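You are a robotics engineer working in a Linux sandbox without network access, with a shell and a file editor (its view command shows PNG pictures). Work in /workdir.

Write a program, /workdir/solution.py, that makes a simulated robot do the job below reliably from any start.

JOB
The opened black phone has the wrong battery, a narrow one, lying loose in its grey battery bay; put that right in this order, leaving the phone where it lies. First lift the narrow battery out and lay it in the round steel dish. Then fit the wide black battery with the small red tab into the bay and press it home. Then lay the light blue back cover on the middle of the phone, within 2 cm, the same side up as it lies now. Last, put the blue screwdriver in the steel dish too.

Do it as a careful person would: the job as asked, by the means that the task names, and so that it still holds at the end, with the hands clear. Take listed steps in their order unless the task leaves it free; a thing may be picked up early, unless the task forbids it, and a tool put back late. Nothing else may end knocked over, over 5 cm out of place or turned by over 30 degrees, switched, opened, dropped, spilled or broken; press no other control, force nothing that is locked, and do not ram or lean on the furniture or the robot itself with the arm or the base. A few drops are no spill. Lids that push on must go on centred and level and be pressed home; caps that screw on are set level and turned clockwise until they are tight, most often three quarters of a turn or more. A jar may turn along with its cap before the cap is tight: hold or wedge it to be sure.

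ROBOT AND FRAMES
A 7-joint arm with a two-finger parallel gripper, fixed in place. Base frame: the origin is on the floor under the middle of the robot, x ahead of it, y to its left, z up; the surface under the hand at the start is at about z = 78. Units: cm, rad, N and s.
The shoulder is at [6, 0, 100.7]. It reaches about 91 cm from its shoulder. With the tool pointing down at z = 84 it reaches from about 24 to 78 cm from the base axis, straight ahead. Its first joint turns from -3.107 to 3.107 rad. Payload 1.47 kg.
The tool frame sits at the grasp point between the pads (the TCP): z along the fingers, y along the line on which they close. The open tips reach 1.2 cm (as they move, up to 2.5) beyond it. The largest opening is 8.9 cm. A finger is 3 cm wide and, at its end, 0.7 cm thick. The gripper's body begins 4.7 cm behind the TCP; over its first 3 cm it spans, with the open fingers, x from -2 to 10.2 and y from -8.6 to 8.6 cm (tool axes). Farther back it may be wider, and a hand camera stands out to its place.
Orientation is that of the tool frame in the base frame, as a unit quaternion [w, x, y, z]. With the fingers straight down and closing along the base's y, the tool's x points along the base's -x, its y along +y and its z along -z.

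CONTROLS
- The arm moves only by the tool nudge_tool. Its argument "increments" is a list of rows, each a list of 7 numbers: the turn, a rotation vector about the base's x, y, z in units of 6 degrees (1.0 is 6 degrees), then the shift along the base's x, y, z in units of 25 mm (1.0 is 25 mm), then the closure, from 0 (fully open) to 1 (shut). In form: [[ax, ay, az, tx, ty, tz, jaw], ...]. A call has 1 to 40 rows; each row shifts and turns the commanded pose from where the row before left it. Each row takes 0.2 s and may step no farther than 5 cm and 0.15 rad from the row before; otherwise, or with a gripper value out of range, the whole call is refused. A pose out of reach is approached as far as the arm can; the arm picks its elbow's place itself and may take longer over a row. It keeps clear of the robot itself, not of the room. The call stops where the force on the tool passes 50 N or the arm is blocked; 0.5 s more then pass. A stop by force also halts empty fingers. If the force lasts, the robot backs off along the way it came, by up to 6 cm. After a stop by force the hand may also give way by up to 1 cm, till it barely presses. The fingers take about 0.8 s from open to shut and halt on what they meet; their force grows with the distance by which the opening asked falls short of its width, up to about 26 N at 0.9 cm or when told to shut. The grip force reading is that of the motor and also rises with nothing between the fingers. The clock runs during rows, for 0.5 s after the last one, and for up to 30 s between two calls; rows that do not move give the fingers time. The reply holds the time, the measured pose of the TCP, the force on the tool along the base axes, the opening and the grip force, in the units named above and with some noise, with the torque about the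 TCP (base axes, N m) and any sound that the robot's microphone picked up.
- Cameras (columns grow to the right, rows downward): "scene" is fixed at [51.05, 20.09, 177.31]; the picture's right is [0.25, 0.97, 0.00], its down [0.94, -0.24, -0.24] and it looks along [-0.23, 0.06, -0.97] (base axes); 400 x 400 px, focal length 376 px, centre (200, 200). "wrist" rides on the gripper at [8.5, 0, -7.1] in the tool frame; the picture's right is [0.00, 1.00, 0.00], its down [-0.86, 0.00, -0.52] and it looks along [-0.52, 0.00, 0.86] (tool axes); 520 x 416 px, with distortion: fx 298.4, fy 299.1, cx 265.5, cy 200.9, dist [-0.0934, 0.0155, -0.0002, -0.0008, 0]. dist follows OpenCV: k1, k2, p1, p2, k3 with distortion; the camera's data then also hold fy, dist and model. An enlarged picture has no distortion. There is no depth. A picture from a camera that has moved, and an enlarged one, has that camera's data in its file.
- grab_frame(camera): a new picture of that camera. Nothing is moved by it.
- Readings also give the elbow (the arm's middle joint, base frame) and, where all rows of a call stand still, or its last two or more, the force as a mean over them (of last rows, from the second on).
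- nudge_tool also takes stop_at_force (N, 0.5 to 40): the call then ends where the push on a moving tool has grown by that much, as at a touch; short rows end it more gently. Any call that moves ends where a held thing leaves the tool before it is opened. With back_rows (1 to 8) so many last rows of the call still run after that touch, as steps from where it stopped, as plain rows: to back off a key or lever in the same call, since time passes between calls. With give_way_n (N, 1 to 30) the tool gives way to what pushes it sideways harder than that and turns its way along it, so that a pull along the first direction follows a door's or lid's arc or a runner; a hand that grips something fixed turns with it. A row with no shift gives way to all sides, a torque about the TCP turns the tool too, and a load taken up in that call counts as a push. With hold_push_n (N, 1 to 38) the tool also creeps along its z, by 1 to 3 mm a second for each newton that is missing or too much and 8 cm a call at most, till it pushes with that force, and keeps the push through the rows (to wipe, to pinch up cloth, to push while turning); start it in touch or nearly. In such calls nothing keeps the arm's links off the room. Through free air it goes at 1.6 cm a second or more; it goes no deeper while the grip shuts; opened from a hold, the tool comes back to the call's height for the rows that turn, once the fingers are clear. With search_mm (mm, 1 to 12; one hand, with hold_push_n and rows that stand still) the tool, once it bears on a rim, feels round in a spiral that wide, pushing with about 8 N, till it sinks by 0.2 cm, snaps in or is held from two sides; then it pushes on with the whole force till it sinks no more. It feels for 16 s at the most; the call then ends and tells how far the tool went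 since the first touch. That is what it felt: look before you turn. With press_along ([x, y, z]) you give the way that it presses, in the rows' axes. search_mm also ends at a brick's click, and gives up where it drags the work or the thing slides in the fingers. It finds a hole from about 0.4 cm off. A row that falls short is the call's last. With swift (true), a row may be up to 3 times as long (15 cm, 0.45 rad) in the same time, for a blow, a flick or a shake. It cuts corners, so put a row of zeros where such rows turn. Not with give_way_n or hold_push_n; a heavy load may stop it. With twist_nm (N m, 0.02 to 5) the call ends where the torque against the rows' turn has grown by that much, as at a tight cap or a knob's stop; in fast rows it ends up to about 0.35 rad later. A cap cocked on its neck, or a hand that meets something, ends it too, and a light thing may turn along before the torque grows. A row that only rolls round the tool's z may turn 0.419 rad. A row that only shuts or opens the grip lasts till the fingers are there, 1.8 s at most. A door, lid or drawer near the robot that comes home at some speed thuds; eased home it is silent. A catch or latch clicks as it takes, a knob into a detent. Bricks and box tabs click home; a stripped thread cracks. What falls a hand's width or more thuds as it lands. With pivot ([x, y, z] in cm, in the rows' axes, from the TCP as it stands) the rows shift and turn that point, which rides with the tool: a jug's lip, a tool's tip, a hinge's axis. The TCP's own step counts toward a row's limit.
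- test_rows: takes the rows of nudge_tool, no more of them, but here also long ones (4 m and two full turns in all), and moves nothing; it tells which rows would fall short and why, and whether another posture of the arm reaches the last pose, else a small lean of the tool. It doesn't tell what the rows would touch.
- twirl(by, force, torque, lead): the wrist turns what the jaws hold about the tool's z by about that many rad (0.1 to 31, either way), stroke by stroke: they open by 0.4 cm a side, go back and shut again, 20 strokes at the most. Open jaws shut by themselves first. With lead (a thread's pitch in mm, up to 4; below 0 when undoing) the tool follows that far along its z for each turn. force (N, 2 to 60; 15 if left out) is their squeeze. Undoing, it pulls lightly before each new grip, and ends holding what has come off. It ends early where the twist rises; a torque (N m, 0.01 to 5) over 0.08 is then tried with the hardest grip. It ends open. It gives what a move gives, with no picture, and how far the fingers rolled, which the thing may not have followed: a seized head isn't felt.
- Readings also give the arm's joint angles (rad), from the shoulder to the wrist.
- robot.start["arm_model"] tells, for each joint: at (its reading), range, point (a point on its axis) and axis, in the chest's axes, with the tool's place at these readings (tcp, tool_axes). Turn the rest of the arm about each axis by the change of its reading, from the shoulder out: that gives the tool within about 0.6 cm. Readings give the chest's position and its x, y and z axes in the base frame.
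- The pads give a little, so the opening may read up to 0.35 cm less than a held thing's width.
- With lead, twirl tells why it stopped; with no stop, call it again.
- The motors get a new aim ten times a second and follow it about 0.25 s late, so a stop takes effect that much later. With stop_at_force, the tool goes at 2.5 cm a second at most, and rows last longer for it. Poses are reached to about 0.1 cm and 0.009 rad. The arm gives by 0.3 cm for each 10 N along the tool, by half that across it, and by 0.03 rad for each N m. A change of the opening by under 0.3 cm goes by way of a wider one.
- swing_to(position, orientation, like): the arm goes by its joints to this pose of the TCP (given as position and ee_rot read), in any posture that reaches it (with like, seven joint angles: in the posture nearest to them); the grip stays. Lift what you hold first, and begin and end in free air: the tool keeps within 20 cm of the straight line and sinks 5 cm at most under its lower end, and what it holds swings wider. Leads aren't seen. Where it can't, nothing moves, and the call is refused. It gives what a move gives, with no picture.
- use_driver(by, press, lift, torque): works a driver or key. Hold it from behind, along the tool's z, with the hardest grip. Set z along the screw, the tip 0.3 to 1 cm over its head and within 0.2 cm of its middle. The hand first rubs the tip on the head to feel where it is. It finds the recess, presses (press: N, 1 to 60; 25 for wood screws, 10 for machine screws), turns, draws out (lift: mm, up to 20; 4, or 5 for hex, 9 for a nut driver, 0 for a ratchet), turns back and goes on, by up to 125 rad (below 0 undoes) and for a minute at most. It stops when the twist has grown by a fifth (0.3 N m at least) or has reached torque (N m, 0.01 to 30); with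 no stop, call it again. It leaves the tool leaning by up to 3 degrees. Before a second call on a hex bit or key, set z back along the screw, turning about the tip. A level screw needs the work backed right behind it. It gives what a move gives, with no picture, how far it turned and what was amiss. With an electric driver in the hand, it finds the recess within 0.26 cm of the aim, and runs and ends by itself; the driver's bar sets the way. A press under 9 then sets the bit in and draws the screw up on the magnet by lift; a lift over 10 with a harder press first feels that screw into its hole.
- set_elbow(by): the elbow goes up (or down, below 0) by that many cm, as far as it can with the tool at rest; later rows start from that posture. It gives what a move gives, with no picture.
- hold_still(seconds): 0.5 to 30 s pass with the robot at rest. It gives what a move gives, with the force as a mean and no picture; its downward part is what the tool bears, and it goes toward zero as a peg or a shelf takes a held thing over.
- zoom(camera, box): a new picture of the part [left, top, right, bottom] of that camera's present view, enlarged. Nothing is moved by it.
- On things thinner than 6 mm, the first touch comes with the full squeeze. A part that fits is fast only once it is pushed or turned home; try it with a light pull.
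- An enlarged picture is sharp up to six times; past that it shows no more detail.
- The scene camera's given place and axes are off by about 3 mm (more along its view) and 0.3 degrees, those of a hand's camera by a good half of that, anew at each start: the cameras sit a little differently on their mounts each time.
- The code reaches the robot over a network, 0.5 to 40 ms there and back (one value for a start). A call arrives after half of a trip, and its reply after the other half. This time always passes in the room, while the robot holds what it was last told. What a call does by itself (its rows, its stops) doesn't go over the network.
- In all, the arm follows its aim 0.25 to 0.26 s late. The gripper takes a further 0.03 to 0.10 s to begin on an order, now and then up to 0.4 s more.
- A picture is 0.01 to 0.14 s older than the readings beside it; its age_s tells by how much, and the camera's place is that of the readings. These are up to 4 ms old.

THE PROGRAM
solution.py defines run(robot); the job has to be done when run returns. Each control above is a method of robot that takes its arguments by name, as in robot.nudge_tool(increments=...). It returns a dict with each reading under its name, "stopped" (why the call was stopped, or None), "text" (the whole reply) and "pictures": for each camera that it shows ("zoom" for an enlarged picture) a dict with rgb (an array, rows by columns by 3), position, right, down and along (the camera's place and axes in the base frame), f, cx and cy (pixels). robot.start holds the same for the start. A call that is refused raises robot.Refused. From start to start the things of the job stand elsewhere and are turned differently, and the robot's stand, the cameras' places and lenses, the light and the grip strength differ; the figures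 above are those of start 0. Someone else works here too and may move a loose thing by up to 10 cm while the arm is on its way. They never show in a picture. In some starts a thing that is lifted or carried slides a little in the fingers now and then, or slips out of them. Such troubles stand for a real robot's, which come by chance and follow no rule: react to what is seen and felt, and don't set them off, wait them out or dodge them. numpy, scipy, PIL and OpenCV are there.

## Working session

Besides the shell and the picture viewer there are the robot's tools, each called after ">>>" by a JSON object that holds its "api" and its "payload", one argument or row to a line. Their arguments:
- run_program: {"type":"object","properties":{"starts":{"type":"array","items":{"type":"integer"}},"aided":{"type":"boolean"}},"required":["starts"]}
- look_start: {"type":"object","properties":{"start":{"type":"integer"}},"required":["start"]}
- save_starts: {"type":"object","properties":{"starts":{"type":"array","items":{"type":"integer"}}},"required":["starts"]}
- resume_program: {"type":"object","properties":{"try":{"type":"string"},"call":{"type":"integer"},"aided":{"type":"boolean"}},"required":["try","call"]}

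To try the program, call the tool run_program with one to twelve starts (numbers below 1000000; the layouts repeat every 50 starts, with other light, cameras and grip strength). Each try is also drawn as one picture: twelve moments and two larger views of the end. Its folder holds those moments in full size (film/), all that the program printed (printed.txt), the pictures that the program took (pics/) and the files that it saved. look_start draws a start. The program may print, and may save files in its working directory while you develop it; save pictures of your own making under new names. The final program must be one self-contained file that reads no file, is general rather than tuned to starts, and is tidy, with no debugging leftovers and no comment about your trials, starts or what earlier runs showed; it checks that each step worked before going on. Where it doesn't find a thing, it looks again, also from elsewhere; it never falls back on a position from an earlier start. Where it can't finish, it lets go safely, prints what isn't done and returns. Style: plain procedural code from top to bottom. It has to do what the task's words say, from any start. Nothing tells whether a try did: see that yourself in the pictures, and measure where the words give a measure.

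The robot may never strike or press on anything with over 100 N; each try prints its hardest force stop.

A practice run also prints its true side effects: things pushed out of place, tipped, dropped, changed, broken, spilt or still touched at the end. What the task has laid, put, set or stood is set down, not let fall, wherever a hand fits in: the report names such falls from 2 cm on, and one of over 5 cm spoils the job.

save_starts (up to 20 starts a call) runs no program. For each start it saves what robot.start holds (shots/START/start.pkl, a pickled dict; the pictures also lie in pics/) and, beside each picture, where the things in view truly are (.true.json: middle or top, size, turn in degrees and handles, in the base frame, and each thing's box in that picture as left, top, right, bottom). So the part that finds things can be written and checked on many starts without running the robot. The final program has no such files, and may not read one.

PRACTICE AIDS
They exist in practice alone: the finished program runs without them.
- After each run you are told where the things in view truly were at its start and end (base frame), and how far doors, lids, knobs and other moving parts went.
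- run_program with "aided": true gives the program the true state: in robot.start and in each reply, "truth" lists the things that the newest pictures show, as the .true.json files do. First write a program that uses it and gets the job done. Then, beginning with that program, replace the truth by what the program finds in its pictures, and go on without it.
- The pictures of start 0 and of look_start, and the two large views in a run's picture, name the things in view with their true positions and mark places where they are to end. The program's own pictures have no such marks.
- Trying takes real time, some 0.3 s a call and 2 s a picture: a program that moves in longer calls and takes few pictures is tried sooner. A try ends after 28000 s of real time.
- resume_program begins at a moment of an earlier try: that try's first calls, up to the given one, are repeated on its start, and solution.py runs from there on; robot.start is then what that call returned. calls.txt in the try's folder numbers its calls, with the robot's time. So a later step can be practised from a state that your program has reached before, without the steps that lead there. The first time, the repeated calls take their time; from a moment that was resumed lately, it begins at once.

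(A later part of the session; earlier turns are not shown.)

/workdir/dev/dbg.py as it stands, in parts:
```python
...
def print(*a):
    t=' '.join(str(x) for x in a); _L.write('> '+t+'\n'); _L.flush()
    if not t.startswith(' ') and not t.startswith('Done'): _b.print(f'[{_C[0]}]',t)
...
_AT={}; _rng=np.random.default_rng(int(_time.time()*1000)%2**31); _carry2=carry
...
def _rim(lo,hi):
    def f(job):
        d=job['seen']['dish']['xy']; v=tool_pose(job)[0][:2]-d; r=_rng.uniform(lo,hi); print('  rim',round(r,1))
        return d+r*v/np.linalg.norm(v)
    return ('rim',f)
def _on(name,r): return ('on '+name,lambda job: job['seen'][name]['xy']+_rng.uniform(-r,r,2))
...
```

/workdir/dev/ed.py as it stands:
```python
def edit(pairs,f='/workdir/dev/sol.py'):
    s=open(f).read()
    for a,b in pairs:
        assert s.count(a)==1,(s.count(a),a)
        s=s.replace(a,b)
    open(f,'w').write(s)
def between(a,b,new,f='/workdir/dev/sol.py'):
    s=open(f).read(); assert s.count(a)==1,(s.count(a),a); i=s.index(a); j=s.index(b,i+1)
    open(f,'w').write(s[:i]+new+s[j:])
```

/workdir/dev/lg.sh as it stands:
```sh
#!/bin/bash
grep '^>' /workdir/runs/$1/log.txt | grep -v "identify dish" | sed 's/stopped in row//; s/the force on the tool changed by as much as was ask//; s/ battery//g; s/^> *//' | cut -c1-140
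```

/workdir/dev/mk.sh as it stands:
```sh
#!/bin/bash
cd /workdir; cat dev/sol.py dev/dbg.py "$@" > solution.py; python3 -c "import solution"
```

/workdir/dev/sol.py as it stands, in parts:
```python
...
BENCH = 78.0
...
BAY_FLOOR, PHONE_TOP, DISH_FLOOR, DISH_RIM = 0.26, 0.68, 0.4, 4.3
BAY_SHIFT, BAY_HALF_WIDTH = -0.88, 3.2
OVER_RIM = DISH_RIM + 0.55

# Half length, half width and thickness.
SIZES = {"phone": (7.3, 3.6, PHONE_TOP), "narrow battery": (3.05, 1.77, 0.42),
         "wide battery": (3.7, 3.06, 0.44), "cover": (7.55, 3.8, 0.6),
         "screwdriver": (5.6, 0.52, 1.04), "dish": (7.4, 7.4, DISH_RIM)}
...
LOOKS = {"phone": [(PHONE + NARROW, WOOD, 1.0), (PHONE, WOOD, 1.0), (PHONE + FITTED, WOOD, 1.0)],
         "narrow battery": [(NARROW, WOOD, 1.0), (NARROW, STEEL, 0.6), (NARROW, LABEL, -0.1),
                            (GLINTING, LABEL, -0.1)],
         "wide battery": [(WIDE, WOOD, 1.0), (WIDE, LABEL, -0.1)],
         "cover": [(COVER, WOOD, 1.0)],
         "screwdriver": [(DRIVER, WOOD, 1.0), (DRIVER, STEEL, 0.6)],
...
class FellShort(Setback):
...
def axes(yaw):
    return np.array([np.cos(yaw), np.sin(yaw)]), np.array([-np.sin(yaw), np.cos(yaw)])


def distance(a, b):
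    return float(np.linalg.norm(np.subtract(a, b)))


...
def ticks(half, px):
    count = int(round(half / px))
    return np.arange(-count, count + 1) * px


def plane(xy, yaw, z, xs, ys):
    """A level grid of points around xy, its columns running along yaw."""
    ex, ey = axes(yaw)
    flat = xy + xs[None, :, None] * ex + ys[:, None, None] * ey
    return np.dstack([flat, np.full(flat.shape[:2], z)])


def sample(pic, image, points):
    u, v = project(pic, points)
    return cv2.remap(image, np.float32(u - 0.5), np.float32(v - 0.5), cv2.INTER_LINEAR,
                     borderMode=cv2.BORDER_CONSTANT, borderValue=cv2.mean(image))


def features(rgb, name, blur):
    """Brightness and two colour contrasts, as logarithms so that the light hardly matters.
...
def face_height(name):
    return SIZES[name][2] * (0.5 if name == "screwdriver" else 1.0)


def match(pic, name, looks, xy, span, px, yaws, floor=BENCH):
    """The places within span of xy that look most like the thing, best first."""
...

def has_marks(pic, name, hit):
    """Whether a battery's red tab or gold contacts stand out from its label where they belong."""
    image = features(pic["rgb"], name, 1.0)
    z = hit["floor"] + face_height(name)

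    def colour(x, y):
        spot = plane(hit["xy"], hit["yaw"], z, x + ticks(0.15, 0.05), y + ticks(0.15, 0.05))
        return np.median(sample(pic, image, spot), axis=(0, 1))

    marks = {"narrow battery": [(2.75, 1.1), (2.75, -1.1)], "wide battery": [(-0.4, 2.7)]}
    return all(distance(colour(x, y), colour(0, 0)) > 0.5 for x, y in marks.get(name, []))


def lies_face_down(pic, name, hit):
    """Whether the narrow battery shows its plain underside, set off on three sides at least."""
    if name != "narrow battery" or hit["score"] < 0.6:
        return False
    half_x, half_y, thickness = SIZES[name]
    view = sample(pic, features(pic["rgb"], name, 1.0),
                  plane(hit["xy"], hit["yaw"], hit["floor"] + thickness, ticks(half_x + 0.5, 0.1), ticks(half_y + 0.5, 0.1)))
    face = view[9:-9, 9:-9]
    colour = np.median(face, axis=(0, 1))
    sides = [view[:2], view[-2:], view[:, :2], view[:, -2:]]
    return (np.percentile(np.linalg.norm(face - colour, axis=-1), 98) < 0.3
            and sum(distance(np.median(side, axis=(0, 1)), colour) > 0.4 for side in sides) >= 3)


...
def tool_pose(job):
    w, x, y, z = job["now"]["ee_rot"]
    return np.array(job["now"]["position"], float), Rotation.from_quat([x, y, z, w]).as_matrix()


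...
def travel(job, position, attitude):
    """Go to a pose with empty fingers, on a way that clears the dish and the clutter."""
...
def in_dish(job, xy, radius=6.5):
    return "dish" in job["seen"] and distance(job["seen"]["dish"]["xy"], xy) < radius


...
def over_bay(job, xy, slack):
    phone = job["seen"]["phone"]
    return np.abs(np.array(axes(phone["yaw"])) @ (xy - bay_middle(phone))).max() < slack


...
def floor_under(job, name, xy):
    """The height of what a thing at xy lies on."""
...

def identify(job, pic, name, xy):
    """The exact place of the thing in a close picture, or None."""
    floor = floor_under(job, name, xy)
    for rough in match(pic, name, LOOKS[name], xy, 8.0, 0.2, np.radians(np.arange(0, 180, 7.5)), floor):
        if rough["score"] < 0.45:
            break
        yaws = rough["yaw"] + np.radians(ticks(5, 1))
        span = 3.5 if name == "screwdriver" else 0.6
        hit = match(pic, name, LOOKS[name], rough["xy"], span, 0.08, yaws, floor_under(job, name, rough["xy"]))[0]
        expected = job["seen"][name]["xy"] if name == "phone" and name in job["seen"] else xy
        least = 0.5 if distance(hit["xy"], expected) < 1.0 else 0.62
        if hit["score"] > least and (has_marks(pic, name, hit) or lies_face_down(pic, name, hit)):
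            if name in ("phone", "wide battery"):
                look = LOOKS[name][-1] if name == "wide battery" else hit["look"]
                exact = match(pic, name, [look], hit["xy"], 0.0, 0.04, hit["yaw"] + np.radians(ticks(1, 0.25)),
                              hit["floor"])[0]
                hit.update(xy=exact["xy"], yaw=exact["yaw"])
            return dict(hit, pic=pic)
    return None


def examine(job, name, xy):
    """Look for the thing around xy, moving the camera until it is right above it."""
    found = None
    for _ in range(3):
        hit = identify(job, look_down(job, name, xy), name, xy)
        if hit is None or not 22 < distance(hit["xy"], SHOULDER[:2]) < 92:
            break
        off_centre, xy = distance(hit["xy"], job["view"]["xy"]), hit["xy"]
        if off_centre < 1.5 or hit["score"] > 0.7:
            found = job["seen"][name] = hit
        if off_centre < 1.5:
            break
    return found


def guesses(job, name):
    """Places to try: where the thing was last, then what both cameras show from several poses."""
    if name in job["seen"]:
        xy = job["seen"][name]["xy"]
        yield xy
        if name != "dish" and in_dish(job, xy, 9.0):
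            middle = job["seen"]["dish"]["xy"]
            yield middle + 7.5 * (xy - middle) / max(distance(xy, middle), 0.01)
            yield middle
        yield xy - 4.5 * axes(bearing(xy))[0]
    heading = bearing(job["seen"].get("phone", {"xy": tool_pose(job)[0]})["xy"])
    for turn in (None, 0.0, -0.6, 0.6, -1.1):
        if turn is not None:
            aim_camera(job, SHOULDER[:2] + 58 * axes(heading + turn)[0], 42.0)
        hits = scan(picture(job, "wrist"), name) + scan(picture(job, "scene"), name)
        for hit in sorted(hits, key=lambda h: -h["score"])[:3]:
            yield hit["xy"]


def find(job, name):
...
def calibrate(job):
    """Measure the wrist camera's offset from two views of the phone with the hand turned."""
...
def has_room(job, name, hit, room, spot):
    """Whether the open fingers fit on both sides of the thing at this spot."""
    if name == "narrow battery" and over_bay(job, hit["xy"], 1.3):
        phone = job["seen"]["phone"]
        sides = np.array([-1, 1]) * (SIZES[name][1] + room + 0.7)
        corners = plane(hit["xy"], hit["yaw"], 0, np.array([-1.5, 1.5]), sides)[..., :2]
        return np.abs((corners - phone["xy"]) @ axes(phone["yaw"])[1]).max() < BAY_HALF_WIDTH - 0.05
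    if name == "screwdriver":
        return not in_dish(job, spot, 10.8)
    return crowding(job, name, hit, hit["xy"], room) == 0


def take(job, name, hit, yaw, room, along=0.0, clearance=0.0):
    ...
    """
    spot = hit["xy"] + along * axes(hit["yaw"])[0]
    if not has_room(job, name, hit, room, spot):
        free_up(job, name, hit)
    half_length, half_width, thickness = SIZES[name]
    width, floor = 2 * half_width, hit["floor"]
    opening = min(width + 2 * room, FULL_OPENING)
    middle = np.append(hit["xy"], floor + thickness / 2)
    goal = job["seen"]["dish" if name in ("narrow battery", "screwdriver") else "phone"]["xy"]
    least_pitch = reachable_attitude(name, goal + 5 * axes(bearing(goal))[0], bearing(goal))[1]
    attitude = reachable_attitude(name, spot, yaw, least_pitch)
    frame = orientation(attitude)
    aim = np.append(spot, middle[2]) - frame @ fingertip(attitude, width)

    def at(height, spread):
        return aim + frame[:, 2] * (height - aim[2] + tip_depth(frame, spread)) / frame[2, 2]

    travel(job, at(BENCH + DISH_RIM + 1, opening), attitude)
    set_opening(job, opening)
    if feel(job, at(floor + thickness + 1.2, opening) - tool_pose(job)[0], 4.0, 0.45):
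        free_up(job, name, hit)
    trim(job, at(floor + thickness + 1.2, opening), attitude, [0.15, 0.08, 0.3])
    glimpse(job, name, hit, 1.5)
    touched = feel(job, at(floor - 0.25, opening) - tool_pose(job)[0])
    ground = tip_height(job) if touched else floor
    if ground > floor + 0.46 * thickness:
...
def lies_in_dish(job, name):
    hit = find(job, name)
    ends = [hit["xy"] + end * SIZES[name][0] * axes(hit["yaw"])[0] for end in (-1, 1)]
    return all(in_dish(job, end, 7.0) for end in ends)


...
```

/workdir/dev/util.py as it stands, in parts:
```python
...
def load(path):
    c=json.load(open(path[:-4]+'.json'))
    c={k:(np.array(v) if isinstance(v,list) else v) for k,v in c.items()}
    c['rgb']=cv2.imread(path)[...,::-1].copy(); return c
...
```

>>> {"api": "run_program", "payload": {
  "starts": [9,13,14,21,33,38,2,3],
  "aided": true
}}

```text
start 9: the program ran to its end; ended at 272 s after 101 calls; force stops 0; side effects: none; picture: runs/020_start9/film.png
truly, at the start (base frame, cm): thin old battery middle [30.4, 51.6, 78.5], turned -45.0 degrees; steel parts dish middle [53.9, 18.3, 80.1], turned -109.0 degrees; opened phone middle [30.4, 51.6, 78.4], turned -45.0 degrees; phone back cover middle [12.8, 57.6, 78.3], turned -45.0 degrees; blue screwdriver middle [56.1, 51.9, 78.5], turned -139.0 degrees; phone battery middle [35.3, 38.2, 78.2], turned -45.0 degrees; board cover middle [34.0, 55.2, 78.6], turned -45.0 degrees; charging cable middle [44.5, 59.6, 78.2]; rubber band middle [61.2, 61.9, 80.4], turned -17.0 degrees; rubber band middle [60.8, 63.1, 80.2], turned -45.0 degrees; yellow parts tray middle [63.5, 60.2, 79.0], turned -48.0 degrees; short old battery middle [64.7, 60.2, 79.5], turned -43.0 degrees
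truly, at the end (base frame, cm): thin old battery middle [53.2, 20.2, 78.6], turned -69.0 degrees; steel parts dish middle [53.9, 18.3, 80.1], turned -109.0 degrees; opened phone middle [30.4, 51.7, 78.4], turned -45.0 degrees; phone back cover middle [12.8, 57.6, 78.3], turned -45.0 degrees; blue screwdriver middle [56.1, 51.9, 78.5], turned -139.0 degrees; phone battery middle [35.4, 38.2, 78.2], turned -45.0 degrees; usb plug middle [85.6, 36.2, 79.1], turned -45.0 degrees; board cover middle [34.0, 55.3, 78.6], turned -45.0 degrees; tape scrap middle [70.2, 53.6, 78.1], turned -130.0 degrees; charging cable middle [44.5, 59.6, 78.2]
truly, parts that move: charger switch turns from -9 (shut) to 9 (open) degrees: -9 at the start, -9 to -9 on the way, -9 at the end; phone power button slides from 0 (shut) to 1 (open) mm: -0 at the start, -0 to -0 on the way, -0 at the end
[21] Setback: TEST DROP narrow battery on wide battery at [38.42, 36.47] -> ([39.5, 36.4, 78.5], 7)
[27] slide narrow battery [39.56, 36.38] -> [44.06, 36.38] 0.0
[33] Setback: there was no room for the fingers round the narrow battery
[39] slide narrow battery [43.58, 36.56] -> [44.1, 33.61] 0.0
[45] Setback: there was no room for the fingers round the narrow battery
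[62] Setback: TEST DROP narrow battery rim at [49.23, 25.77] -> ([50.0, 26.2, 78.2], 0)
[68] slide narrow battery [50.1, 26.17] -> [45.5, 30.03] 0.0
[75] Setback: there was no room for the fingers round the narrow battery
[101] Not done: wide battery pressed home; cover onto the phone; screwdriver into the dish
[101] calls 101 cpu 74

start 13: the program ran to its end; ended at 655 s after 128 calls; force stops 0; side effects: none; picture: runs/020_start13/film.png
truly, at the start (base frame, cm): thin old battery middle [33.9, 48.1, 78.5], turned -45.0 degrees; steel parts dish middle [62.8, 10.2, 80.1], turned -124.0 degrees; opened phone middle [33.9, 48.1, 78.4], turned -45.0 degrees; phone back cover middle [11.4, 67.0, 78.3], turned -45.0 degrees; blue screwdriver middle [43.9, 55.6, 78.5], turned 72.0 degrees; board cover middle [37.5, 51.7, 78.6], turned -45.0 degrees; phone battery middle [38.9, 34.7, 78.2], turned -45.0 degrees; charging cable middle [48.0, 56.1, 78.2]
truly, at the end (base frame, cm): thin old battery middle [58.3, 15.6, 82.5], turned -70.0 degrees; steel parts dish middle [62.8, 10.2, 80.1], turned -124.0 degrees; opened phone middle [33.9, 48.1, 78.4], turned -45.0 degrees; phone back cover middle [11.4, 67.0, 78.3], turned -45.0 degrees; blue screwdriver middle [43.9, 55.6, 78.5], turned 72.0 degrees
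truly, parts that move: charger switch turns from -9 (shut) to 9 (open) degrees: -9 at the start, -9 to -9 on the way, -9 at the end; phone power button slides from 0 (shut) to 1 (open) mm: -0 at the start, -0 to -0 on the way, -0 at the end
[21] Setback: TEST DROP narrow battery on wide battery at [39.31, 33.16] -> ([39.2, 33.2, 78.6], 0)
[27] slide narrow battery [39.19, 33.19] -> [46.23, 30.62] 0.0
[33] Setback: there was no room for the fingers round the narrow battery
[50] Setback: TEST DROP narrow battery rim at [58.43, 15.56] -> ([58.3, 15.6, 82.5], 0)
[89] Setback: the narrow battery is not to be seen
[128] QUIT the narrow battery is not to be seen
[128] Not done: narrow battery into the dish; wide battery pressed home; cover onto the phone; screwdriver into the dish
[128] calls 128 cpu 448

start 14: the program ran to its end; ended at 213 s after 84 calls; force stops 0; side effects: none; picture: runs/020_start14/film.png
truly, at the start (base frame, cm): thin old battery middle [33.9, 48.1, 78.5], turned -45.0 degrees; steel parts dish middle [66.5, 9.2, 80.1], turned -139.0 degrees; opened phone middle [33.9, 48.1, 78.4], turned -45.0 degrees; phone back cover middle [9.6, 73.3, 78.3], turned -45.0 degrees; blue screwdriver middle [68.8, 38.6, 78.5], turned -45.0 degrees; phone battery middle [38.9, 34.7, 78.2], turned -45.0 degrees; board cover middle [37.5, 51.7, 78.6], turned -45.0 degrees; charging cable middle [48.0, 56.1, 78.2]
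truly, at the end (base frame, cm): thin old battery middle [64.3, 6.1, 78.6], turned -86.0 degrees; steel parts dish middle [64.4, 3.9, 80.1], turned -141.0 degrees; opened phone middle [34.0, 48.1, 78.4], turned -45.0 degrees; phone back cover middle [9.6, 73.3, 78.3], turned -45.0 degrees; blue screwdriver middle [68.8, 38.6, 78.5], turned -45.0 degrees; phone battery middle [39.0, 34.7, 78.2], turned -45.0 degrees; usb plug middle [89.2, 32.6, 79.1], turned -45.0 degrees; charger switch middle [91.7, 35.2, 82.0], turned to -9.0 degrees (shut -9.0, open 9.0)
truly, parts that move: charger switch turns from -9 (shut) to 9 (open) degrees: -9 at the start, -9 to -9 on the way, -9 at the end; phone power button slides from 0 (shut) to 1 (open) mm: -0 at the start, -0 to -0 on the way, -0 at the end
[21] Setback: TEST DROP narrow battery on wide battery at [38.51, 34.0] -> ([38.7, 33.9, 78.6], 0)
[27] slide narrow battery [38.71, 34.0] -> [47.17, 30.92] 0.0
[34] Setback: there was no room for the fingers round the narrow battery
[52] Setback: TEST DROP narrow battery rim at [61.22, 15.24] -> ([61.6, 17.4, 78.2], 0)
[84] Not done: wide battery pressed home; cover onto the phone; screwdriver into the dish
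[84] calls 84 cpu 69

start 21: the program ran to its end; ended at 364 s after 137 calls; force stops 0; side effects: none; picture: runs/020_start21/film.png
truly, at the start (base frame, cm): thin old battery middle [33.9, 48.1, 78.5], turned -45.0 degrees; steel parts dish middle [60.3, 7.2, 80.1], turned -123.0 degrees; opened phone middle [33.9, 48.1, 78.4], turned -45.0 degrees; phone back cover middle [10.9, 60.0, 78.3], turned -45.0 degrees; blue screwdriver middle [66.1, 29.9, 78.5], turned -78.0 degrees; board cover middle [37.5, 51.7, 78.6], turned -45.0 degrees; phone battery middle [38.9, 34.7, 78.2], turned -45.0 degrees
truly, at the end (base frame, cm): thin old battery middle [60.0, 9.4, 78.6], turned 98.0 degrees; steel parts dish middle [60.3, 7.2, 80.1], turned -123.0 degrees; opened phone middle [33.9, 48.1, 78.4], turned -45.0 degrees; phone back cover middle [10.9, 60.0, 78.3], turned -45.0 degrees; blue screwdriver middle [66.1, 29.9, 78.5], turned -78.0 degrees; phone battery middle [38.9, 34.7, 78.2], turned -45.0 degrees; usb plug middle [89.2, 32.6, 79.1], turned -45.0 degrees
truly, parts that move: phone power button slides from 0 (shut) to 1 (open) mm: -0 at the start, -0 to -0 on the way, -0 at the end; charger switch turns from -9 (shut) to 9 (open) degrees: -9 at the start, -9 to -9 on the way, -9 at the end
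[22] Setback: TEST DROP narrow battery on wide battery at [36.11, 36.82] -> ([35.2, 37.5, 78.5], 6)
[28] slide narrow battery [35.22, 37.6] -> [29.58, 35.55] 0.0
[34] Setback: there was no room for the fingers round the narrow battery
[50] Setback: TEST DROP narrow battery rim at [55.44, 11.98] -> ([52.2, 14.9, 78.2], 180)
[58] slide narrow battery [52.23, 14.95] -> [49.93, 16.87] 0.0
[64] Setback: there was no room for the fingers round the narrow battery
[75] slide narrow battery [48.83, 9.05] -> [46.53, 10.98] 0.0
[81] Setback: there was no room for the fingers round the narrow battery
[97] Setback: the narrow battery left the fingers
[105] slide narrow battery [50.22, 11.12] -> [48.72, 13.72] 0.0
[111] Setback: there was no room for the fingers round the narrow battery
[137] Not done: wide battery pressed home; cover onto the phone; screwdriver into the dish
[137] calls 137 cpu 104

start 33: the program ran to its end; ended at 299 s after 112 calls; force stops 0; side effects: none; picture: runs/020_start33/film.png
truly, at the start (base frame, cm): thin old battery middle [37.4, 51.6, 78.5], turned -45.0 degrees; steel parts dish middle [48.7, 24.6, 80.1], turned -48.0 degrees; opened phone middle [37.5, 51.6, 78.4], turned -45.0 degrees; phone back cover middle [21.1, 53.3, 78.3], turned -45.0 degrees; blue screwdriver middle [32.3, 35.6, 78.5], turned -101.0 degrees; phone battery middle [42.4, 38.2, 78.2], turned -45.0 degrees; phone power button middle [40.9, 49.9, 78.4], slid to -0.0 (shut 0.0, open 0.1); board cover middle [41.1, 55.2, 78.6], turned -45.0 degrees; charging cable middle [51.6, 59.6, 78.2]
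truly, at the end (base frame, cm): thin old battery middle [47.8, 26.4, 78.6], turned -60.0 degrees; steel parts dish middle [48.7, 24.5, 80.1], turned -48.0 degrees; opened phone middle [37.5, 51.6, 78.4], turned -45.0 degrees; phone back cover middle [21.1, 53.3, 78.3], turned -45.0 degrees; blue screwdriver middle [32.3, 35.6, 78.5], turned -101.0 degrees; phone battery middle [41.7, 39.0, 78.2], turned -34.0 degrees; phone power button middle [40.9, 49.9, 78.4], slid to -0.0 (shut 0.0, open 0.1); board cover middle [41.1, 55.2, 78.6], turned -45.0 degrees; charging cable middle [51.6, 59.6, 78.2]
truly, parts that move: phone power button slides from 0 (shut) to 1 (open) mm: -0 at the start, -0 to -0 on the way, -0 at the end
[25] Setback: TEST DROP narrow battery on wide battery at [41.46, 35.46] -> ([41.6, 35.3, 78.6], 0)
[31] slide narrow battery [41.63, 35.37] -> [48.52, 41.16] 0.0
[39] Setback: there was no room for the fingers round the narrow battery
[57] Setback: TEST DROP narrow battery rim at [48.89, 31.59] -> ([47.5, 34.0, 78.2], 0)
[65] slide narrow battery [47.39, 34.0] -> [49.64, 37.9] 0.0
[72] Setback: there was no room for the fingers round the narrow battery
[80] slide narrow battery [50.05, 37.56] -> [49.53, 40.51] 0.0
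[86] Setback: there was no room for the fingers round the narrow battery
[112] Not done: wide battery pressed home; cover onto the phone; screwdriver into the dish
[112] calls 112 cpu 79

start 38: the program ran to its end; ended at 243 s after 90 calls; force stops 0; side effects: none; picture: runs/020_start38/film.png
truly, at the start (base frame, cm): thin old battery middle [33.9, 48.1, 78.5], turned -45.0 degrees; steel parts dish middle [54.9, 21.5, 80.1], turned 109.0 degrees; opened phone middle [33.9, 48.1, 78.4], turned -45.0 degrees; phone back cover middle [8.3, 54.6, 78.3], turned -45.0 degrees; blue screwdriver middle [51.7, 45.8, 78.5], turned -136.0 degrees; phone battery middle [38.9, 34.6, 78.2], turned -45.0 degrees; board cover middle [37.6, 51.7, 78.6], turned -45.0 degrees; charging cable middle [48.0, 56.0, 78.2]
truly, at the end (base frame, cm): thin old battery middle [54.0, 23.4, 78.6], turned -66.0 degrees; steel parts dish middle [54.9, 21.5, 80.1], turned 109.0 degrees; opened phone middle [33.9, 48.1, 78.4], turned -45.0 degrees; phone back cover middle [8.3, 54.6, 78.3], turned -45.0 degrees; blue screwdriver middle [51.7, 45.8, 78.5], turned -136.0 degrees; phone battery middle [38.9, 34.6, 78.2], turned -45.0 degrees; board cover middle [37.5, 51.7, 78.6], turned -45.0 degrees; charging cable middle [48.0, 56.0, 78.2]; yellow parts tray middle [67.0, 56.7, 79.0], turned -48.0 degrees
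truly, parts that move: phone power button slides from 0 (shut) to 1 (open) mm: -0 at the start, -0 to -0 on the way, -0 at the end
[19] Setback: the narrow battery left the fingers
[25] slide narrow battery [34.15, 47.59] -> [33.27, 47.47] 3.0
[31] Setback: there was no room for the fingers round the narrow battery
[48] Setback: TEST DROP narrow battery rim at [50.43, 27.08] -> ([49.1, 28.9, 78.2], 0)
[56] slide narrow battery [49.11, 28.9] -> [48.07, 34.8] 0.0
[63] Setback: there was no room for the fingers round the narrow battery
[90] Not done: wide battery pressed home; cover onto the phone; screwdriver into the dish
[90] calls 90 cpu 73

start 2: the program ran to its end; ended at 166 s after 58 calls; force stops 1, the hardest at 50 N; side effects: none; picture: runs/020_start2/film.png
truly, at the start (base frame, cm): thin old battery middle [37.4, 44.5, 78.5], turned -45.0 degrees; steel parts dish middle [65.5, 7.5, 80.1], turned -163.0 degrees; opened phone middle [37.5, 44.6, 78.4], turned -45.0 degrees; phone back cover middle [6.8, 62.4, 78.3], turned -45.0 degrees; blue screwdriver middle [31.0, 35.2, 78.5], turned -139.0 degrees; phone battery middle [42.4, 31.1, 78.2], turned -45.0 degrees; board cover middle [41.1, 48.2, 78.6], turned -45.0 degrees; usb plug middle [23.3, 75.1, 110.0], turned 153.0 degrees
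truly, at the end (base frame, cm): thin old battery middle [63.2, 8.1, 78.6], turned -49.0 degrees; steel parts dish middle [65.4, 7.6, 80.1], turned -164.0 degrees; opened phone middle [37.5, 44.6, 78.4], turned -45.0 degrees; phone back cover middle [6.8, 62.4, 78.3], turned -45.0 degrees; blue screwdriver middle [31.0, 35.2, 78.5], turned -139.0 degrees; phone battery middle [42.4, 31.1, 78.2], turned -45.0 degrees; usb plug middle [92.7, 29.1, 79.1], turned -45.0 degrees
truly, parts that move: phone power button slides from 0 (shut) to 1 (open) mm: -0 at the start, -0 to -0 on the way, -0 at the end
[22] Setback: TEST DROP narrow battery on wide battery at [40.11, 31.06] -> ([39.9, 31.1, 78.6], 0)
[28] slide narrow battery [39.95, 31.1] -> [36.95, 25.91] 0.0
[33] Setback: a move ended early: stopped in row 30: the force on the tool passed its limit at 50 N (the readings are from after the stop); the commanded pose is now the measured one
[50] Setback: TEST DROP narrow battery rim at [60.78, 10.77] -> ([63.2, 8.1, 78.6], 0)
[58] Not done: wide battery pressed home; cover onto the phone; screwdriver into the dish
[58] calls 58 cpu 63

start 3: the program ran to its end; ended at 813 s after 193 calls; force stops 0; side effects: none; picture: runs/020_start3/film.png
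truly, at the start (base frame, cm): thin old battery middle [53.0, 15.0, 78.5], turned -90.0 degrees; steel parts dish middle [45.1, -25.2, 80.1], turned 56.0 degrees; opened phone middle [53.0, 15.0, 78.4], turned -90.0 degrees; phone back cover middle [48.6, 52.8, 78.3], turned -90.0 degrees; blue screwdriver middle [66.6, -7.7, 78.5], turned -67.0 degrees; phone battery middle [47.0, 2.0, 78.2], turned -90.0 degrees; board cover middle [58.1, 15.0, 78.6], turned -90.0 degrees; charging cable middle [68.6, 10.6, 78.2]
truly, at the end (base frame, cm): thin old battery middle [47.6, -19.3, 82.5], turned -113.0 degrees; steel parts dish middle [45.1, -25.2, 80.1], turned 56.0 degrees; opened phone middle [53.0, 15.1, 78.4], turned -91.0 degrees; phone back cover middle [48.6, 52.8, 78.3], turned -90.0 degrees; blue screwdriver middle [66.6, -7.7, 78.5], turned -67.0 degrees
truly, parts that move: phone power button slides from 0 (shut) to 1 (open) mm: -0 at the start, -0 to -0 on the way, -0 at the end
[22] Setback: TEST DROP narrow battery on wide battery at [49.23, 3.44] -> ([49.2, 3.3, 78.6], 0)
[28] slide narrow battery [49.12, 3.29] -> [54.76, 1.24] 0.0
[34] Setback: there was no room for the fingers round the narrow battery
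[40] slide narrow battery [54.47, 1.24] -> [54.99, -1.72] 0.0
[46] Setback: there was no room for the fingers round the narrow battery
[63] Setback: TEST DROP narrow battery rim at [47.54, -19.39] -> ([47.6, -19.3, 82.5], 0)
[81] slide narrow battery [45.17, 1.95] -> [48.92, -4.55] 0.0
[87] Setback: there was no room for the fingers round the narrow battery
[99] slide narrow battery [48.97, -4.19] -> [49.49, -7.15] 0.0
[106] Setback: there was no room for the fingers round the narrow battery
[148] Setback: the narrow battery is not to be seen
[193] QUIT the narrow battery is not to be seen
[193] Not done: narrow battery into the dish; wide battery pressed home; cover onto the phone; screwdriver into the dish
[193] calls 193 cpu 470
```

```bash
cd /workdir; sed -n '/^28 /,/^38 /p' runs/020_start2/log.txt | cut -c1-190; dev/lg.sh 020_start3 | sed -n '/rim at/,$p' | head -24; python3 - <<'E'
import pickle,numpy as np
from PIL import Image
ims=[]
for run,calls in (('020_start3',(69,71,79,81,99)),('020_start13',(54,56,58,60))):
  D=pickle.load(open(f'runs/{run}/ident.pkl','rb')); k=0
  for d in D:
    if d['name']=='narrow battery' and d['call']>=calls[0]-3 and (d['call'] in calls or k<2): ims.append(d['pic']['rgb']); print(run,d['call']); k+=1
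ims=[np.array(Image.fromarray(i).resize((500,400))) for i in ims]
ims=(ims+[ims[0]*0]*9)[:9]
Image.fromarray(np.vstack([np.hstack(ims[i:i+3]) for i in (0,3,6)])).save('dev/v.png')
E
```

```text
28 zoom wrist
>   [28] identify narrow battery 0.77 2 [39.95, 31.1] ([0.05, 0.0], 1.0) 78.0
>   no room narrow battery
> slide narrow battery [39.95, 31.1] -> [36.95, 25.91] 0.0
29 nudge n14 d[2.53, 2.6, -1.98] jaw0.00 -> [39.83, 31.18, 87.09] w8.85 g0.0 f[0.5, -0.7, 0.3] q[0.4, 0.1, 0.3, 2.2, -0.0, 0.8, 0.5] 
30 nudge n3 d[0.0, 0.0, 0.0] jaw0.77 -> [39.82, 31.18, 87.09] w1.98 g0.0 f[-1.0, -0.9, -0.3] q[0.4, 0.1, 0.3, 2.2, -0.0, 0.8, 0.5] 
31 nudge n10 d[0.13, -0.08, -3.93] jaw0.77 -> [39.9, 31.17, 83.26] w1.98 g0.1 f[-1.4, -1.0, 0.4] q[0.4, 0.2, 0.3, 2.3, -0.1, 0.7, 0.5] 
32 nudge n40 d[0.0, 0.0, -3.16] jaw0.77 -> [40.06, 31.14, 81.33] w1.98 g0.0 f[-0.4, -0.2, 1.3] q[0.5, 0.2, 0.3, 2.3, -0.1, 0.7, 0.5] stopped in row 27: the force on the tool changed by as mu
>   [32] stop stopped in row 27: the force on the tool changed by as much as was ask [] [40.06, 31.14, 81.33] 1.98 [-0.4, -0.2, 1.3]
33 nudge n30 d[-3.0, -5.2, 0.0] jaw0.77 -> [36.87, 25.91, 80.95] w1.98 g0.0 f[0.2, 1.1, 0.2] q[0.4, 0.1, 0.3, 2.5, -0.0, 0.6, 0.4] stopped in row 30: the force on the tool passed its limit a
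>   [33] stop stopped in row 30: the force on the tool passed its limit at 50 N (the [] [36.87, 25.91, 80.95] 1.98 [0.2, 1.1, 0.2]
> Setback: a move ended early: stopped in row 30: the force on the tool passed its limit at 50 N (the readings are from after the stop); the commanded pose is now the measured one
34 nudge n3 d[0.0, 0.0, 0.0] jaw0.69 -> [36.88, 25.95, 80.95] w2.75 g0.1 f[-0.1, 1.3, 0.5] q[0.4, 0.1, 0.3, 2.5, -0.0, 0.6, 0.4] 
35 nudge n3 d[0.0, 0.0, 2.58] jaw0.69 -> [36.96, 25.96, 83.63] w2.75 g0.1 f[0.5, -0.1, -1.0] q[0.4, -0.0, 0.3, 2.5, 0.0, 0.7, 0.4] 
36 nudge n4 d[0.0, 0.0, 3.9] jaw0.00 -> [36.9, 25.89, 87.36] w8.87 g0.2 f[0.0, 0.1, -0.3] q[0.4, -0.1, 0.3, 2.4, 0.0, 0.8, 0.4] 
37 nudge n13 d[24.94, -18.66, 5.97] jaw0.00 -> [61.87, 7.42, 93.45] w8.87 g0.0 f[0.0, -0.5, -0.6] q[0.1, 0.1, 0.0, 2.3, 0.0, 0.2, -0.0] 
38 zoom wrist
Setback: TEST DROP narrow rim at [47.54, -19.39] -> ([47.6, -19.3, 82.5], 0)
[69] identify narrow NONE at [47.53, -19.34] [47.6, -19.3, 82.5]
[71] identify narrow NONE at [45.16, -25.03] [47.6, -19.3, 82.5]
[73] identify narrow NONE at [43.45, -17.44] [47.6, -19.3, 82.5]
[77] identify narrow NONE at [28.4, -6.97] [47.6, -19.3, 82.5]
[79] identify narrow NONE at [9.93, 46.0] [47.6, -19.3, 82.5]
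[81] identify narrow 0.56 0 [45.17, 1.95] ([-2.43, 21.25], 112.0) 78.0
no room narrow
slide narrow [45.17, 1.95] -> [48.92, -4.55] 0.0
[85] stop  30:  [] [45.06, 1.85, 80.91] 1.96 [0.1, 0.0, 0.7]
Setback: there was no room for the fingers round the narrow
[94] identify narrow 0.59 0 [48.97, -4.19] ([1.37, 15.11], 112.0) 78.0
[98] glimpse narrow [0.0, 0.0] 0.95
[99] stop  18:  [] [48.99, -4.16, 80.77] 4.31 [0.4, 0.1, 0.4]
slide narrow [48.97, -4.19] -> [49.49, -7.15] 0.0
[104] stop  29:  [] [48.91, -4.24, 80.95] 2.02 [-1.0, 0.6, 0.1]
Setback: there was no room for the fingers round the narrow
[112] identify narrow NONE at [49.49, -7.15] [47.6, -19.3, 82.5]
[114] identify narrow NONE at [45.05, -6.42] [47.6, -19.3, 82.5]
[118] identify narrow NONE at [53.34, -6.98] [47.6, -19.3, 82.5]
[120] identify narrow NONE at [29.68, -4.22] [47.6, -19.3, 82.5]
[125] identify narrow NONE at [66.88, 42.22] [47.6, -19.3, 82.5]
[127] identify narrow NONE at [56.7, 35.16] [47.6, -19.3, 82.5]
[132] identify narrow NONE at [66.98, -15.57] [47.6, -19.3, 82.5]
020_start3 69
020_start3 71
020_start3 79
020_start3 81
020_start13 56
020_start13 58
020_start13 60
```

View /workdir/dev/v.png

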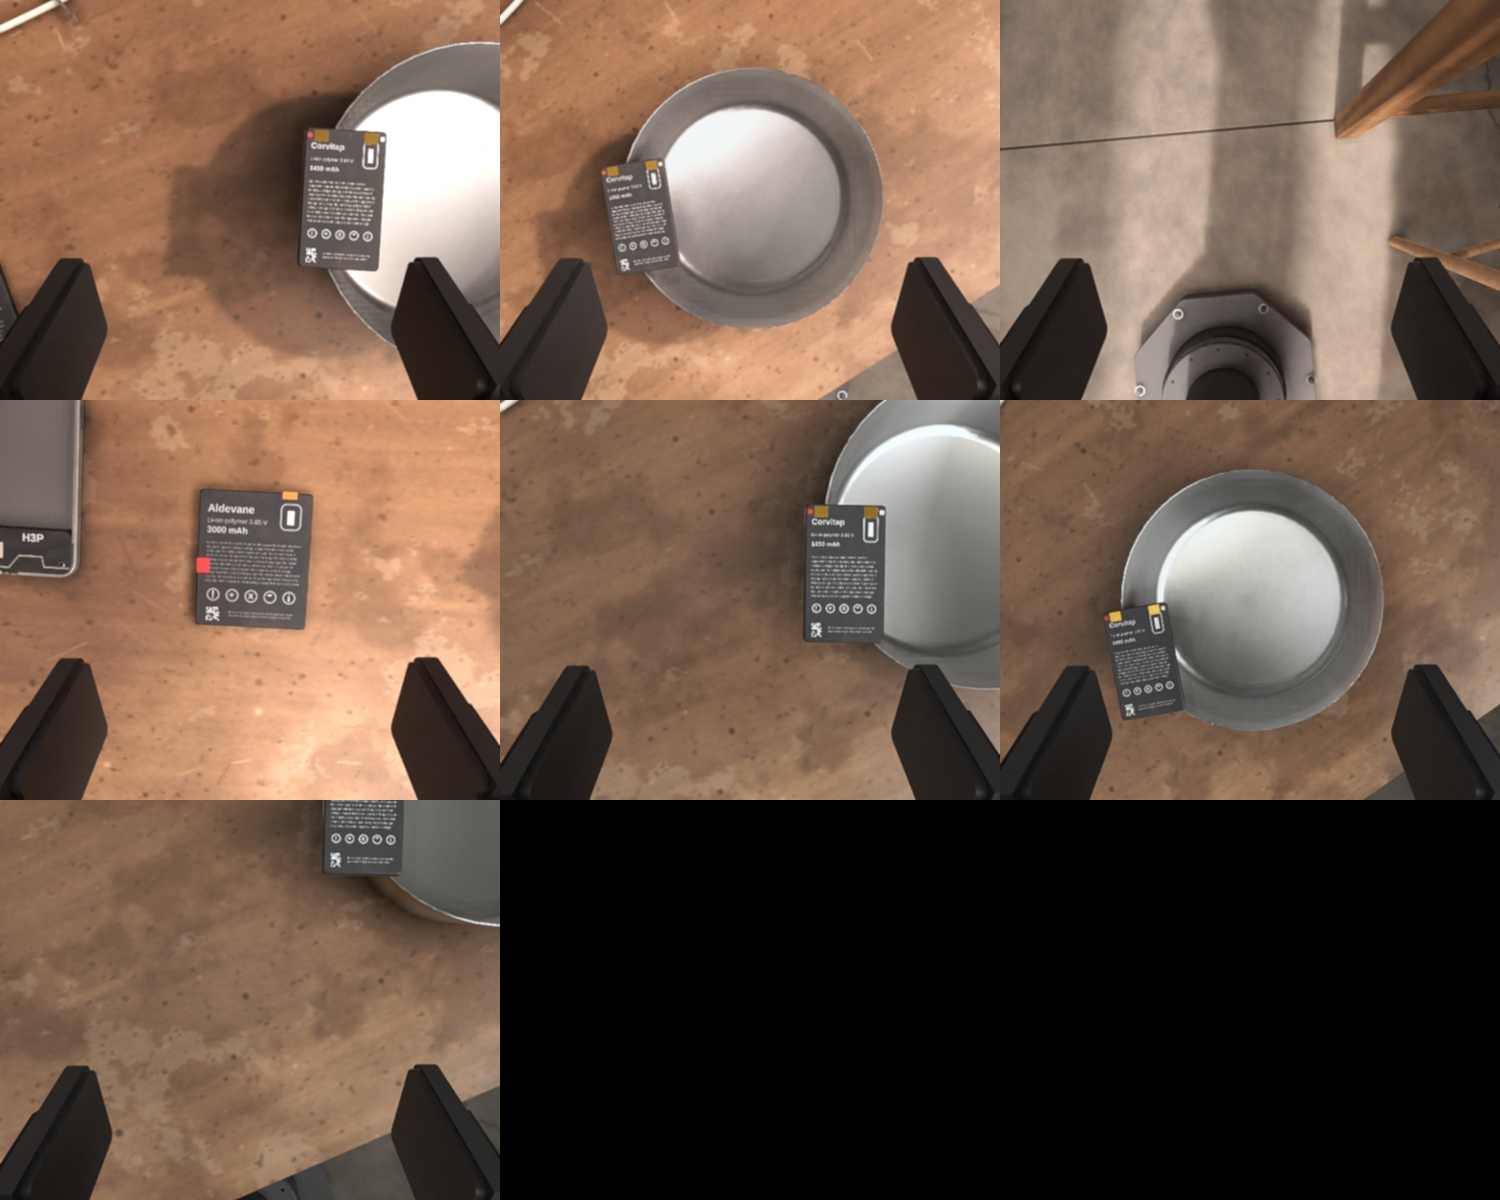

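```bash
cd /workdir; cat > /tmp/e.py <<'E'
import sys; sys.path.insert(0,'/workdir/dev')
from ed import *
between('def has_marks(','def lies_face_down','''def has_marks(pic, name, hit):
    """Whether a battery's red tab or gold contacts are where they belong, and the phone is not blue."""
    image = features(pic["rgb"], name, 1.0)
    z = hit["floor"] + face_height(name)

    def colour(x, y):
        spot = plane(hit["xy"], hit["yaw"], z, x + ticks(0.15, 0.05), y + ticks(0.15, 0.05))
        return np.median(sample(pic, image, spot), axis=(0, 1))

    if name == "narrow battery":
        return all(distance(colour(2.75, y), colour(x, 0)) > 0.5 for x in (0, 2.75) for y in (-1.1, 1.1))
    if name == "wide battery":
        return distance(colour(-0.4, 2.7), colour(0, 0)) > 0.5
    return name != "phone" or colour(0, 0)[1] > -0.4


''')
between('def identify(','def examine(','''def on_rim(job, name, hit):
    """Whether a thing seen at the height of the dish's rim lies across it."""
    corners = plane(hit["xy"], hit["yaw"], 0, *(np.array([-half, half]) for half in SIZES[name][:2]))[..., :2]
    return in_dish(job, hit["xy"], 7.6) and not all(in_dish(job, xy, 7.2) for xy in corners.reshape(-1, 2))


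def identify(job, pic, name, xy):
    """The exact place of the thing in a close picture, or None."""
    yaws = np.radians(np.arange(0, 180, 7.5))
    options = match(pic, name, LOOKS[name], xy, 8.0, 0.2, yaws, floor_under(job, name, xy))
    if name in FOR_THE_DISH and in_dish(job, xy, 11.0):
        options += [hit for hit in match(pic, name, LOOKS[name], xy, 8.0, 0.2, yaws, RIM) if on_rim(job, name, hit)]
    for rough in sorted(options, key=lambda h: -h["score"]):
        if rough["score"] < 0.45:
            break
        yaws = rough["yaw"] + np.radians(ticks(5, 1))
        span = 3.5 if name == "screwdriver" else 0.6
        floor = RIM if rough["floor"] == RIM else floor_under(job, name, rough["xy"])
        hit = match(pic, name, LOOKS[name], rough["xy"], span, 0.08, yaws, floor)[0]
        expected = name in job["seen"] and distance(hit["xy"], job["seen"][name]["xy"]) < 2.5
        if hit["score"] > (0.5 if expected else 0.62) and (has_marks(pic, name, hit) or lies_face_down(pic, name, hit)):
            if name in ("phone", "wide battery"):
                look = LOOKS[name][-1] if name == "wide battery" else hit["look"]
                exact = match(pic, name, [look], hit["xy"], 0.0, 0.04, hit["yaw"] + np.radians(ticks(1, 0.25)), floor)[0]
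                hit.update(xy=exact["xy"], yaw=exact["yaw"])
            return dict(hit, pic=pic)
    return None


''')
edit([
('''OVER_RIM = DISH_RIM + 0.55
''','''OVER_RIM = DISH_RIM + 0.55
RIM = BENCH + DISH_RIM
FOR_THE_DISH = ("narrow battery", "screwdriver")
'''),
('''"dish" if name in ("narrow battery", "screwdriver") else''','''"dish" if name in FOR_THE_DISH else'''),
('''    if name in job["seen"]:
        xy = job["seen"][name]["xy"]
        yield xy
''','''    xy = job["seen"][name]["xy"] if name in job["seen"] else None
    if xy is not None:
        yield xy
'''),
('''        for hit in sorted(hits, key=lambda h: -h["score"])[:3]:
            yield hit["xy"]
''','''        hits.sort(key=lambda h: (0 if xy is None else 0.01 * max(distance(h["xy"], xy), 12)) - h["score"])
        for hit in hits[:3]:
            yield hit["xy"]
'''),
('''    if name == "narrow battery" and over_bay(job, hit["xy"], 1.3):
        phone''','''    if hit["floor"] == RIM:
        return True
    if name == "narrow battery" and over_bay(job, hit["xy"], 1.3):
        phone'''),
('''    travel(job, at(BENCH + DISH_RIM + 1, opening), attitude)''','''    travel(job, at(max(RIM + 1, floor + thickness + 2), opening), attitude)'''),
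('''    return all(in_dish(job, end, 7.0) for end in ends)''','''    return hit["floor"] < RIM and all(in_dish(job, end, 7.0) for end in ends)'''),
])
E
python3 /tmp/e.py; cat > dev/g9.py <<'E'
import sys,pickle,glob,numpy as np,cv2
from multiprocessing import Pool
sys.path.insert(0,'dev'); import sol; from sol import *
cv2.setNumThreads(1)
def f(run):
    out=[]
    for d in pickle.load(open(run,'rb')):
        if d['name'] not in sys.argv[1].split(',') or not d['truth']: continue
        t=np.array(d['truth']['centre']); h=identify({'seen':d['seen']},d['pic'],d['name'],d['xy'])
        near=distance(d['xy'],t[:2])<5
        if h is None:
            if near: out.append(f"{run[5:-10]} {d['call']} {d['name']} MISS {t} tilt {d['truth']['tilt']}")
        else:
            e=distance(h['xy'],t[:2]); dz=h['floor']+SIZES[d['name']][2]/2-t[2]
            if e>0.5 or abs(dz)>0.7 or h['floor']==RIM or h['score']<0.62: out.append(f"{run[5:-10]} {d['call']} {d['name']} sc {h['score']:.2f} err {e:.2f} dz {dz:.1f} floor {h['floor']} near {near}")
    return out
if __name__=='__main__':
    runs=sorted(sum([glob.glob(f'runs/{p}/ident.pkl') for p in sys.argv[2:]],[]))
    for o in Pool().map(f,runs,1):
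        for l in o: print(l)
E
nproc; time python3 dev/g9.py "narrow battery,phone,screwdriver" '018*' '019_start[1-3]*' '019_start[79]' '020*'
```

```text
2
Still running in the background as job /tmp/bash_jobs.1000/95825b39923b (pid 4201).
```

```bash
cat /tmp/bash_jobs.1000/95825b39923b/stdout /tmp/bash_jobs.1000/95825b39923b/stderr
```

```text
2
018_start24 46 phone sc 0.57 err 0.08 dz -0.1 floor 78.0 near True
018_start24 109 screwdriver sc 0.78 err 1.07 dz 0.0 floor 78.0 near True
019_start18 85 phone MISS [30.4 44.6 78.4] tilt 0
019_start18 87 phone MISS [30.4 44.6 78.4] tilt 0
019_start7 22 narrow battery sc 0.62 err 0.07 dz -0.0 floor 78.26 near True
020_start13 56 narrow battery sc 0.79 err 0.08 dz 0.0 floor 82.3 near True
020_start13 58 narrow battery sc 0.80 err 0.10 dz 0.0 floor 82.3 near False
020_start13 60 narrow battery MISS [58.3 15.6 82.5] tilt 0
020_start13 93 narrow battery sc 0.79 err 0.08 dz 0.0 floor 82.3 near True
020_start13 95 narrow battery sc 0.80 err 0.10 dz 0.0 floor 82.3 near False
020_start13 97 narrow battery MISS [58.3 15.6 82.5] tilt 0
020_start3 69 narrow battery sc 0.77 err 0.08 dz 0.0 floor 82.3 near True
020_start3 71 narrow battery sc 0.80 err 0.08 dz 0.0 floor 82.3 near False
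020_start3 73 narrow battery MISS [ 47.6 -19.3  82.5] tilt 0

real	13m15.020s
user	25m52.836s
sys	0m5.573s
```

```bash
cd /workdir; cat > dev/x_b.py <<'E'
def remove_narrow_battery(job):
    d=find(job,'dish'); calibrate(job); job['seen']['narrow battery']={'xy':d['xy']}
def fit_wide_battery(job): pass
def _side(job):
    p=job['seen']['phone']; ex,ey=axes(p['yaw']); s=np.sign(ey@(tool_pose(job)[0][:2]-p['xy']))
    return p['xy']+s*_rng.uniform(2,7)*ey+_rng.uniform(-3,3)*ex
_AT['cover']=[('edge',_side)]
_AT['screwdriver']=[_on('cover',4.0),_rim(4.0,8.5)]
E
dev/mk.sh dev/x_b.py
```

```text
(no output)
```

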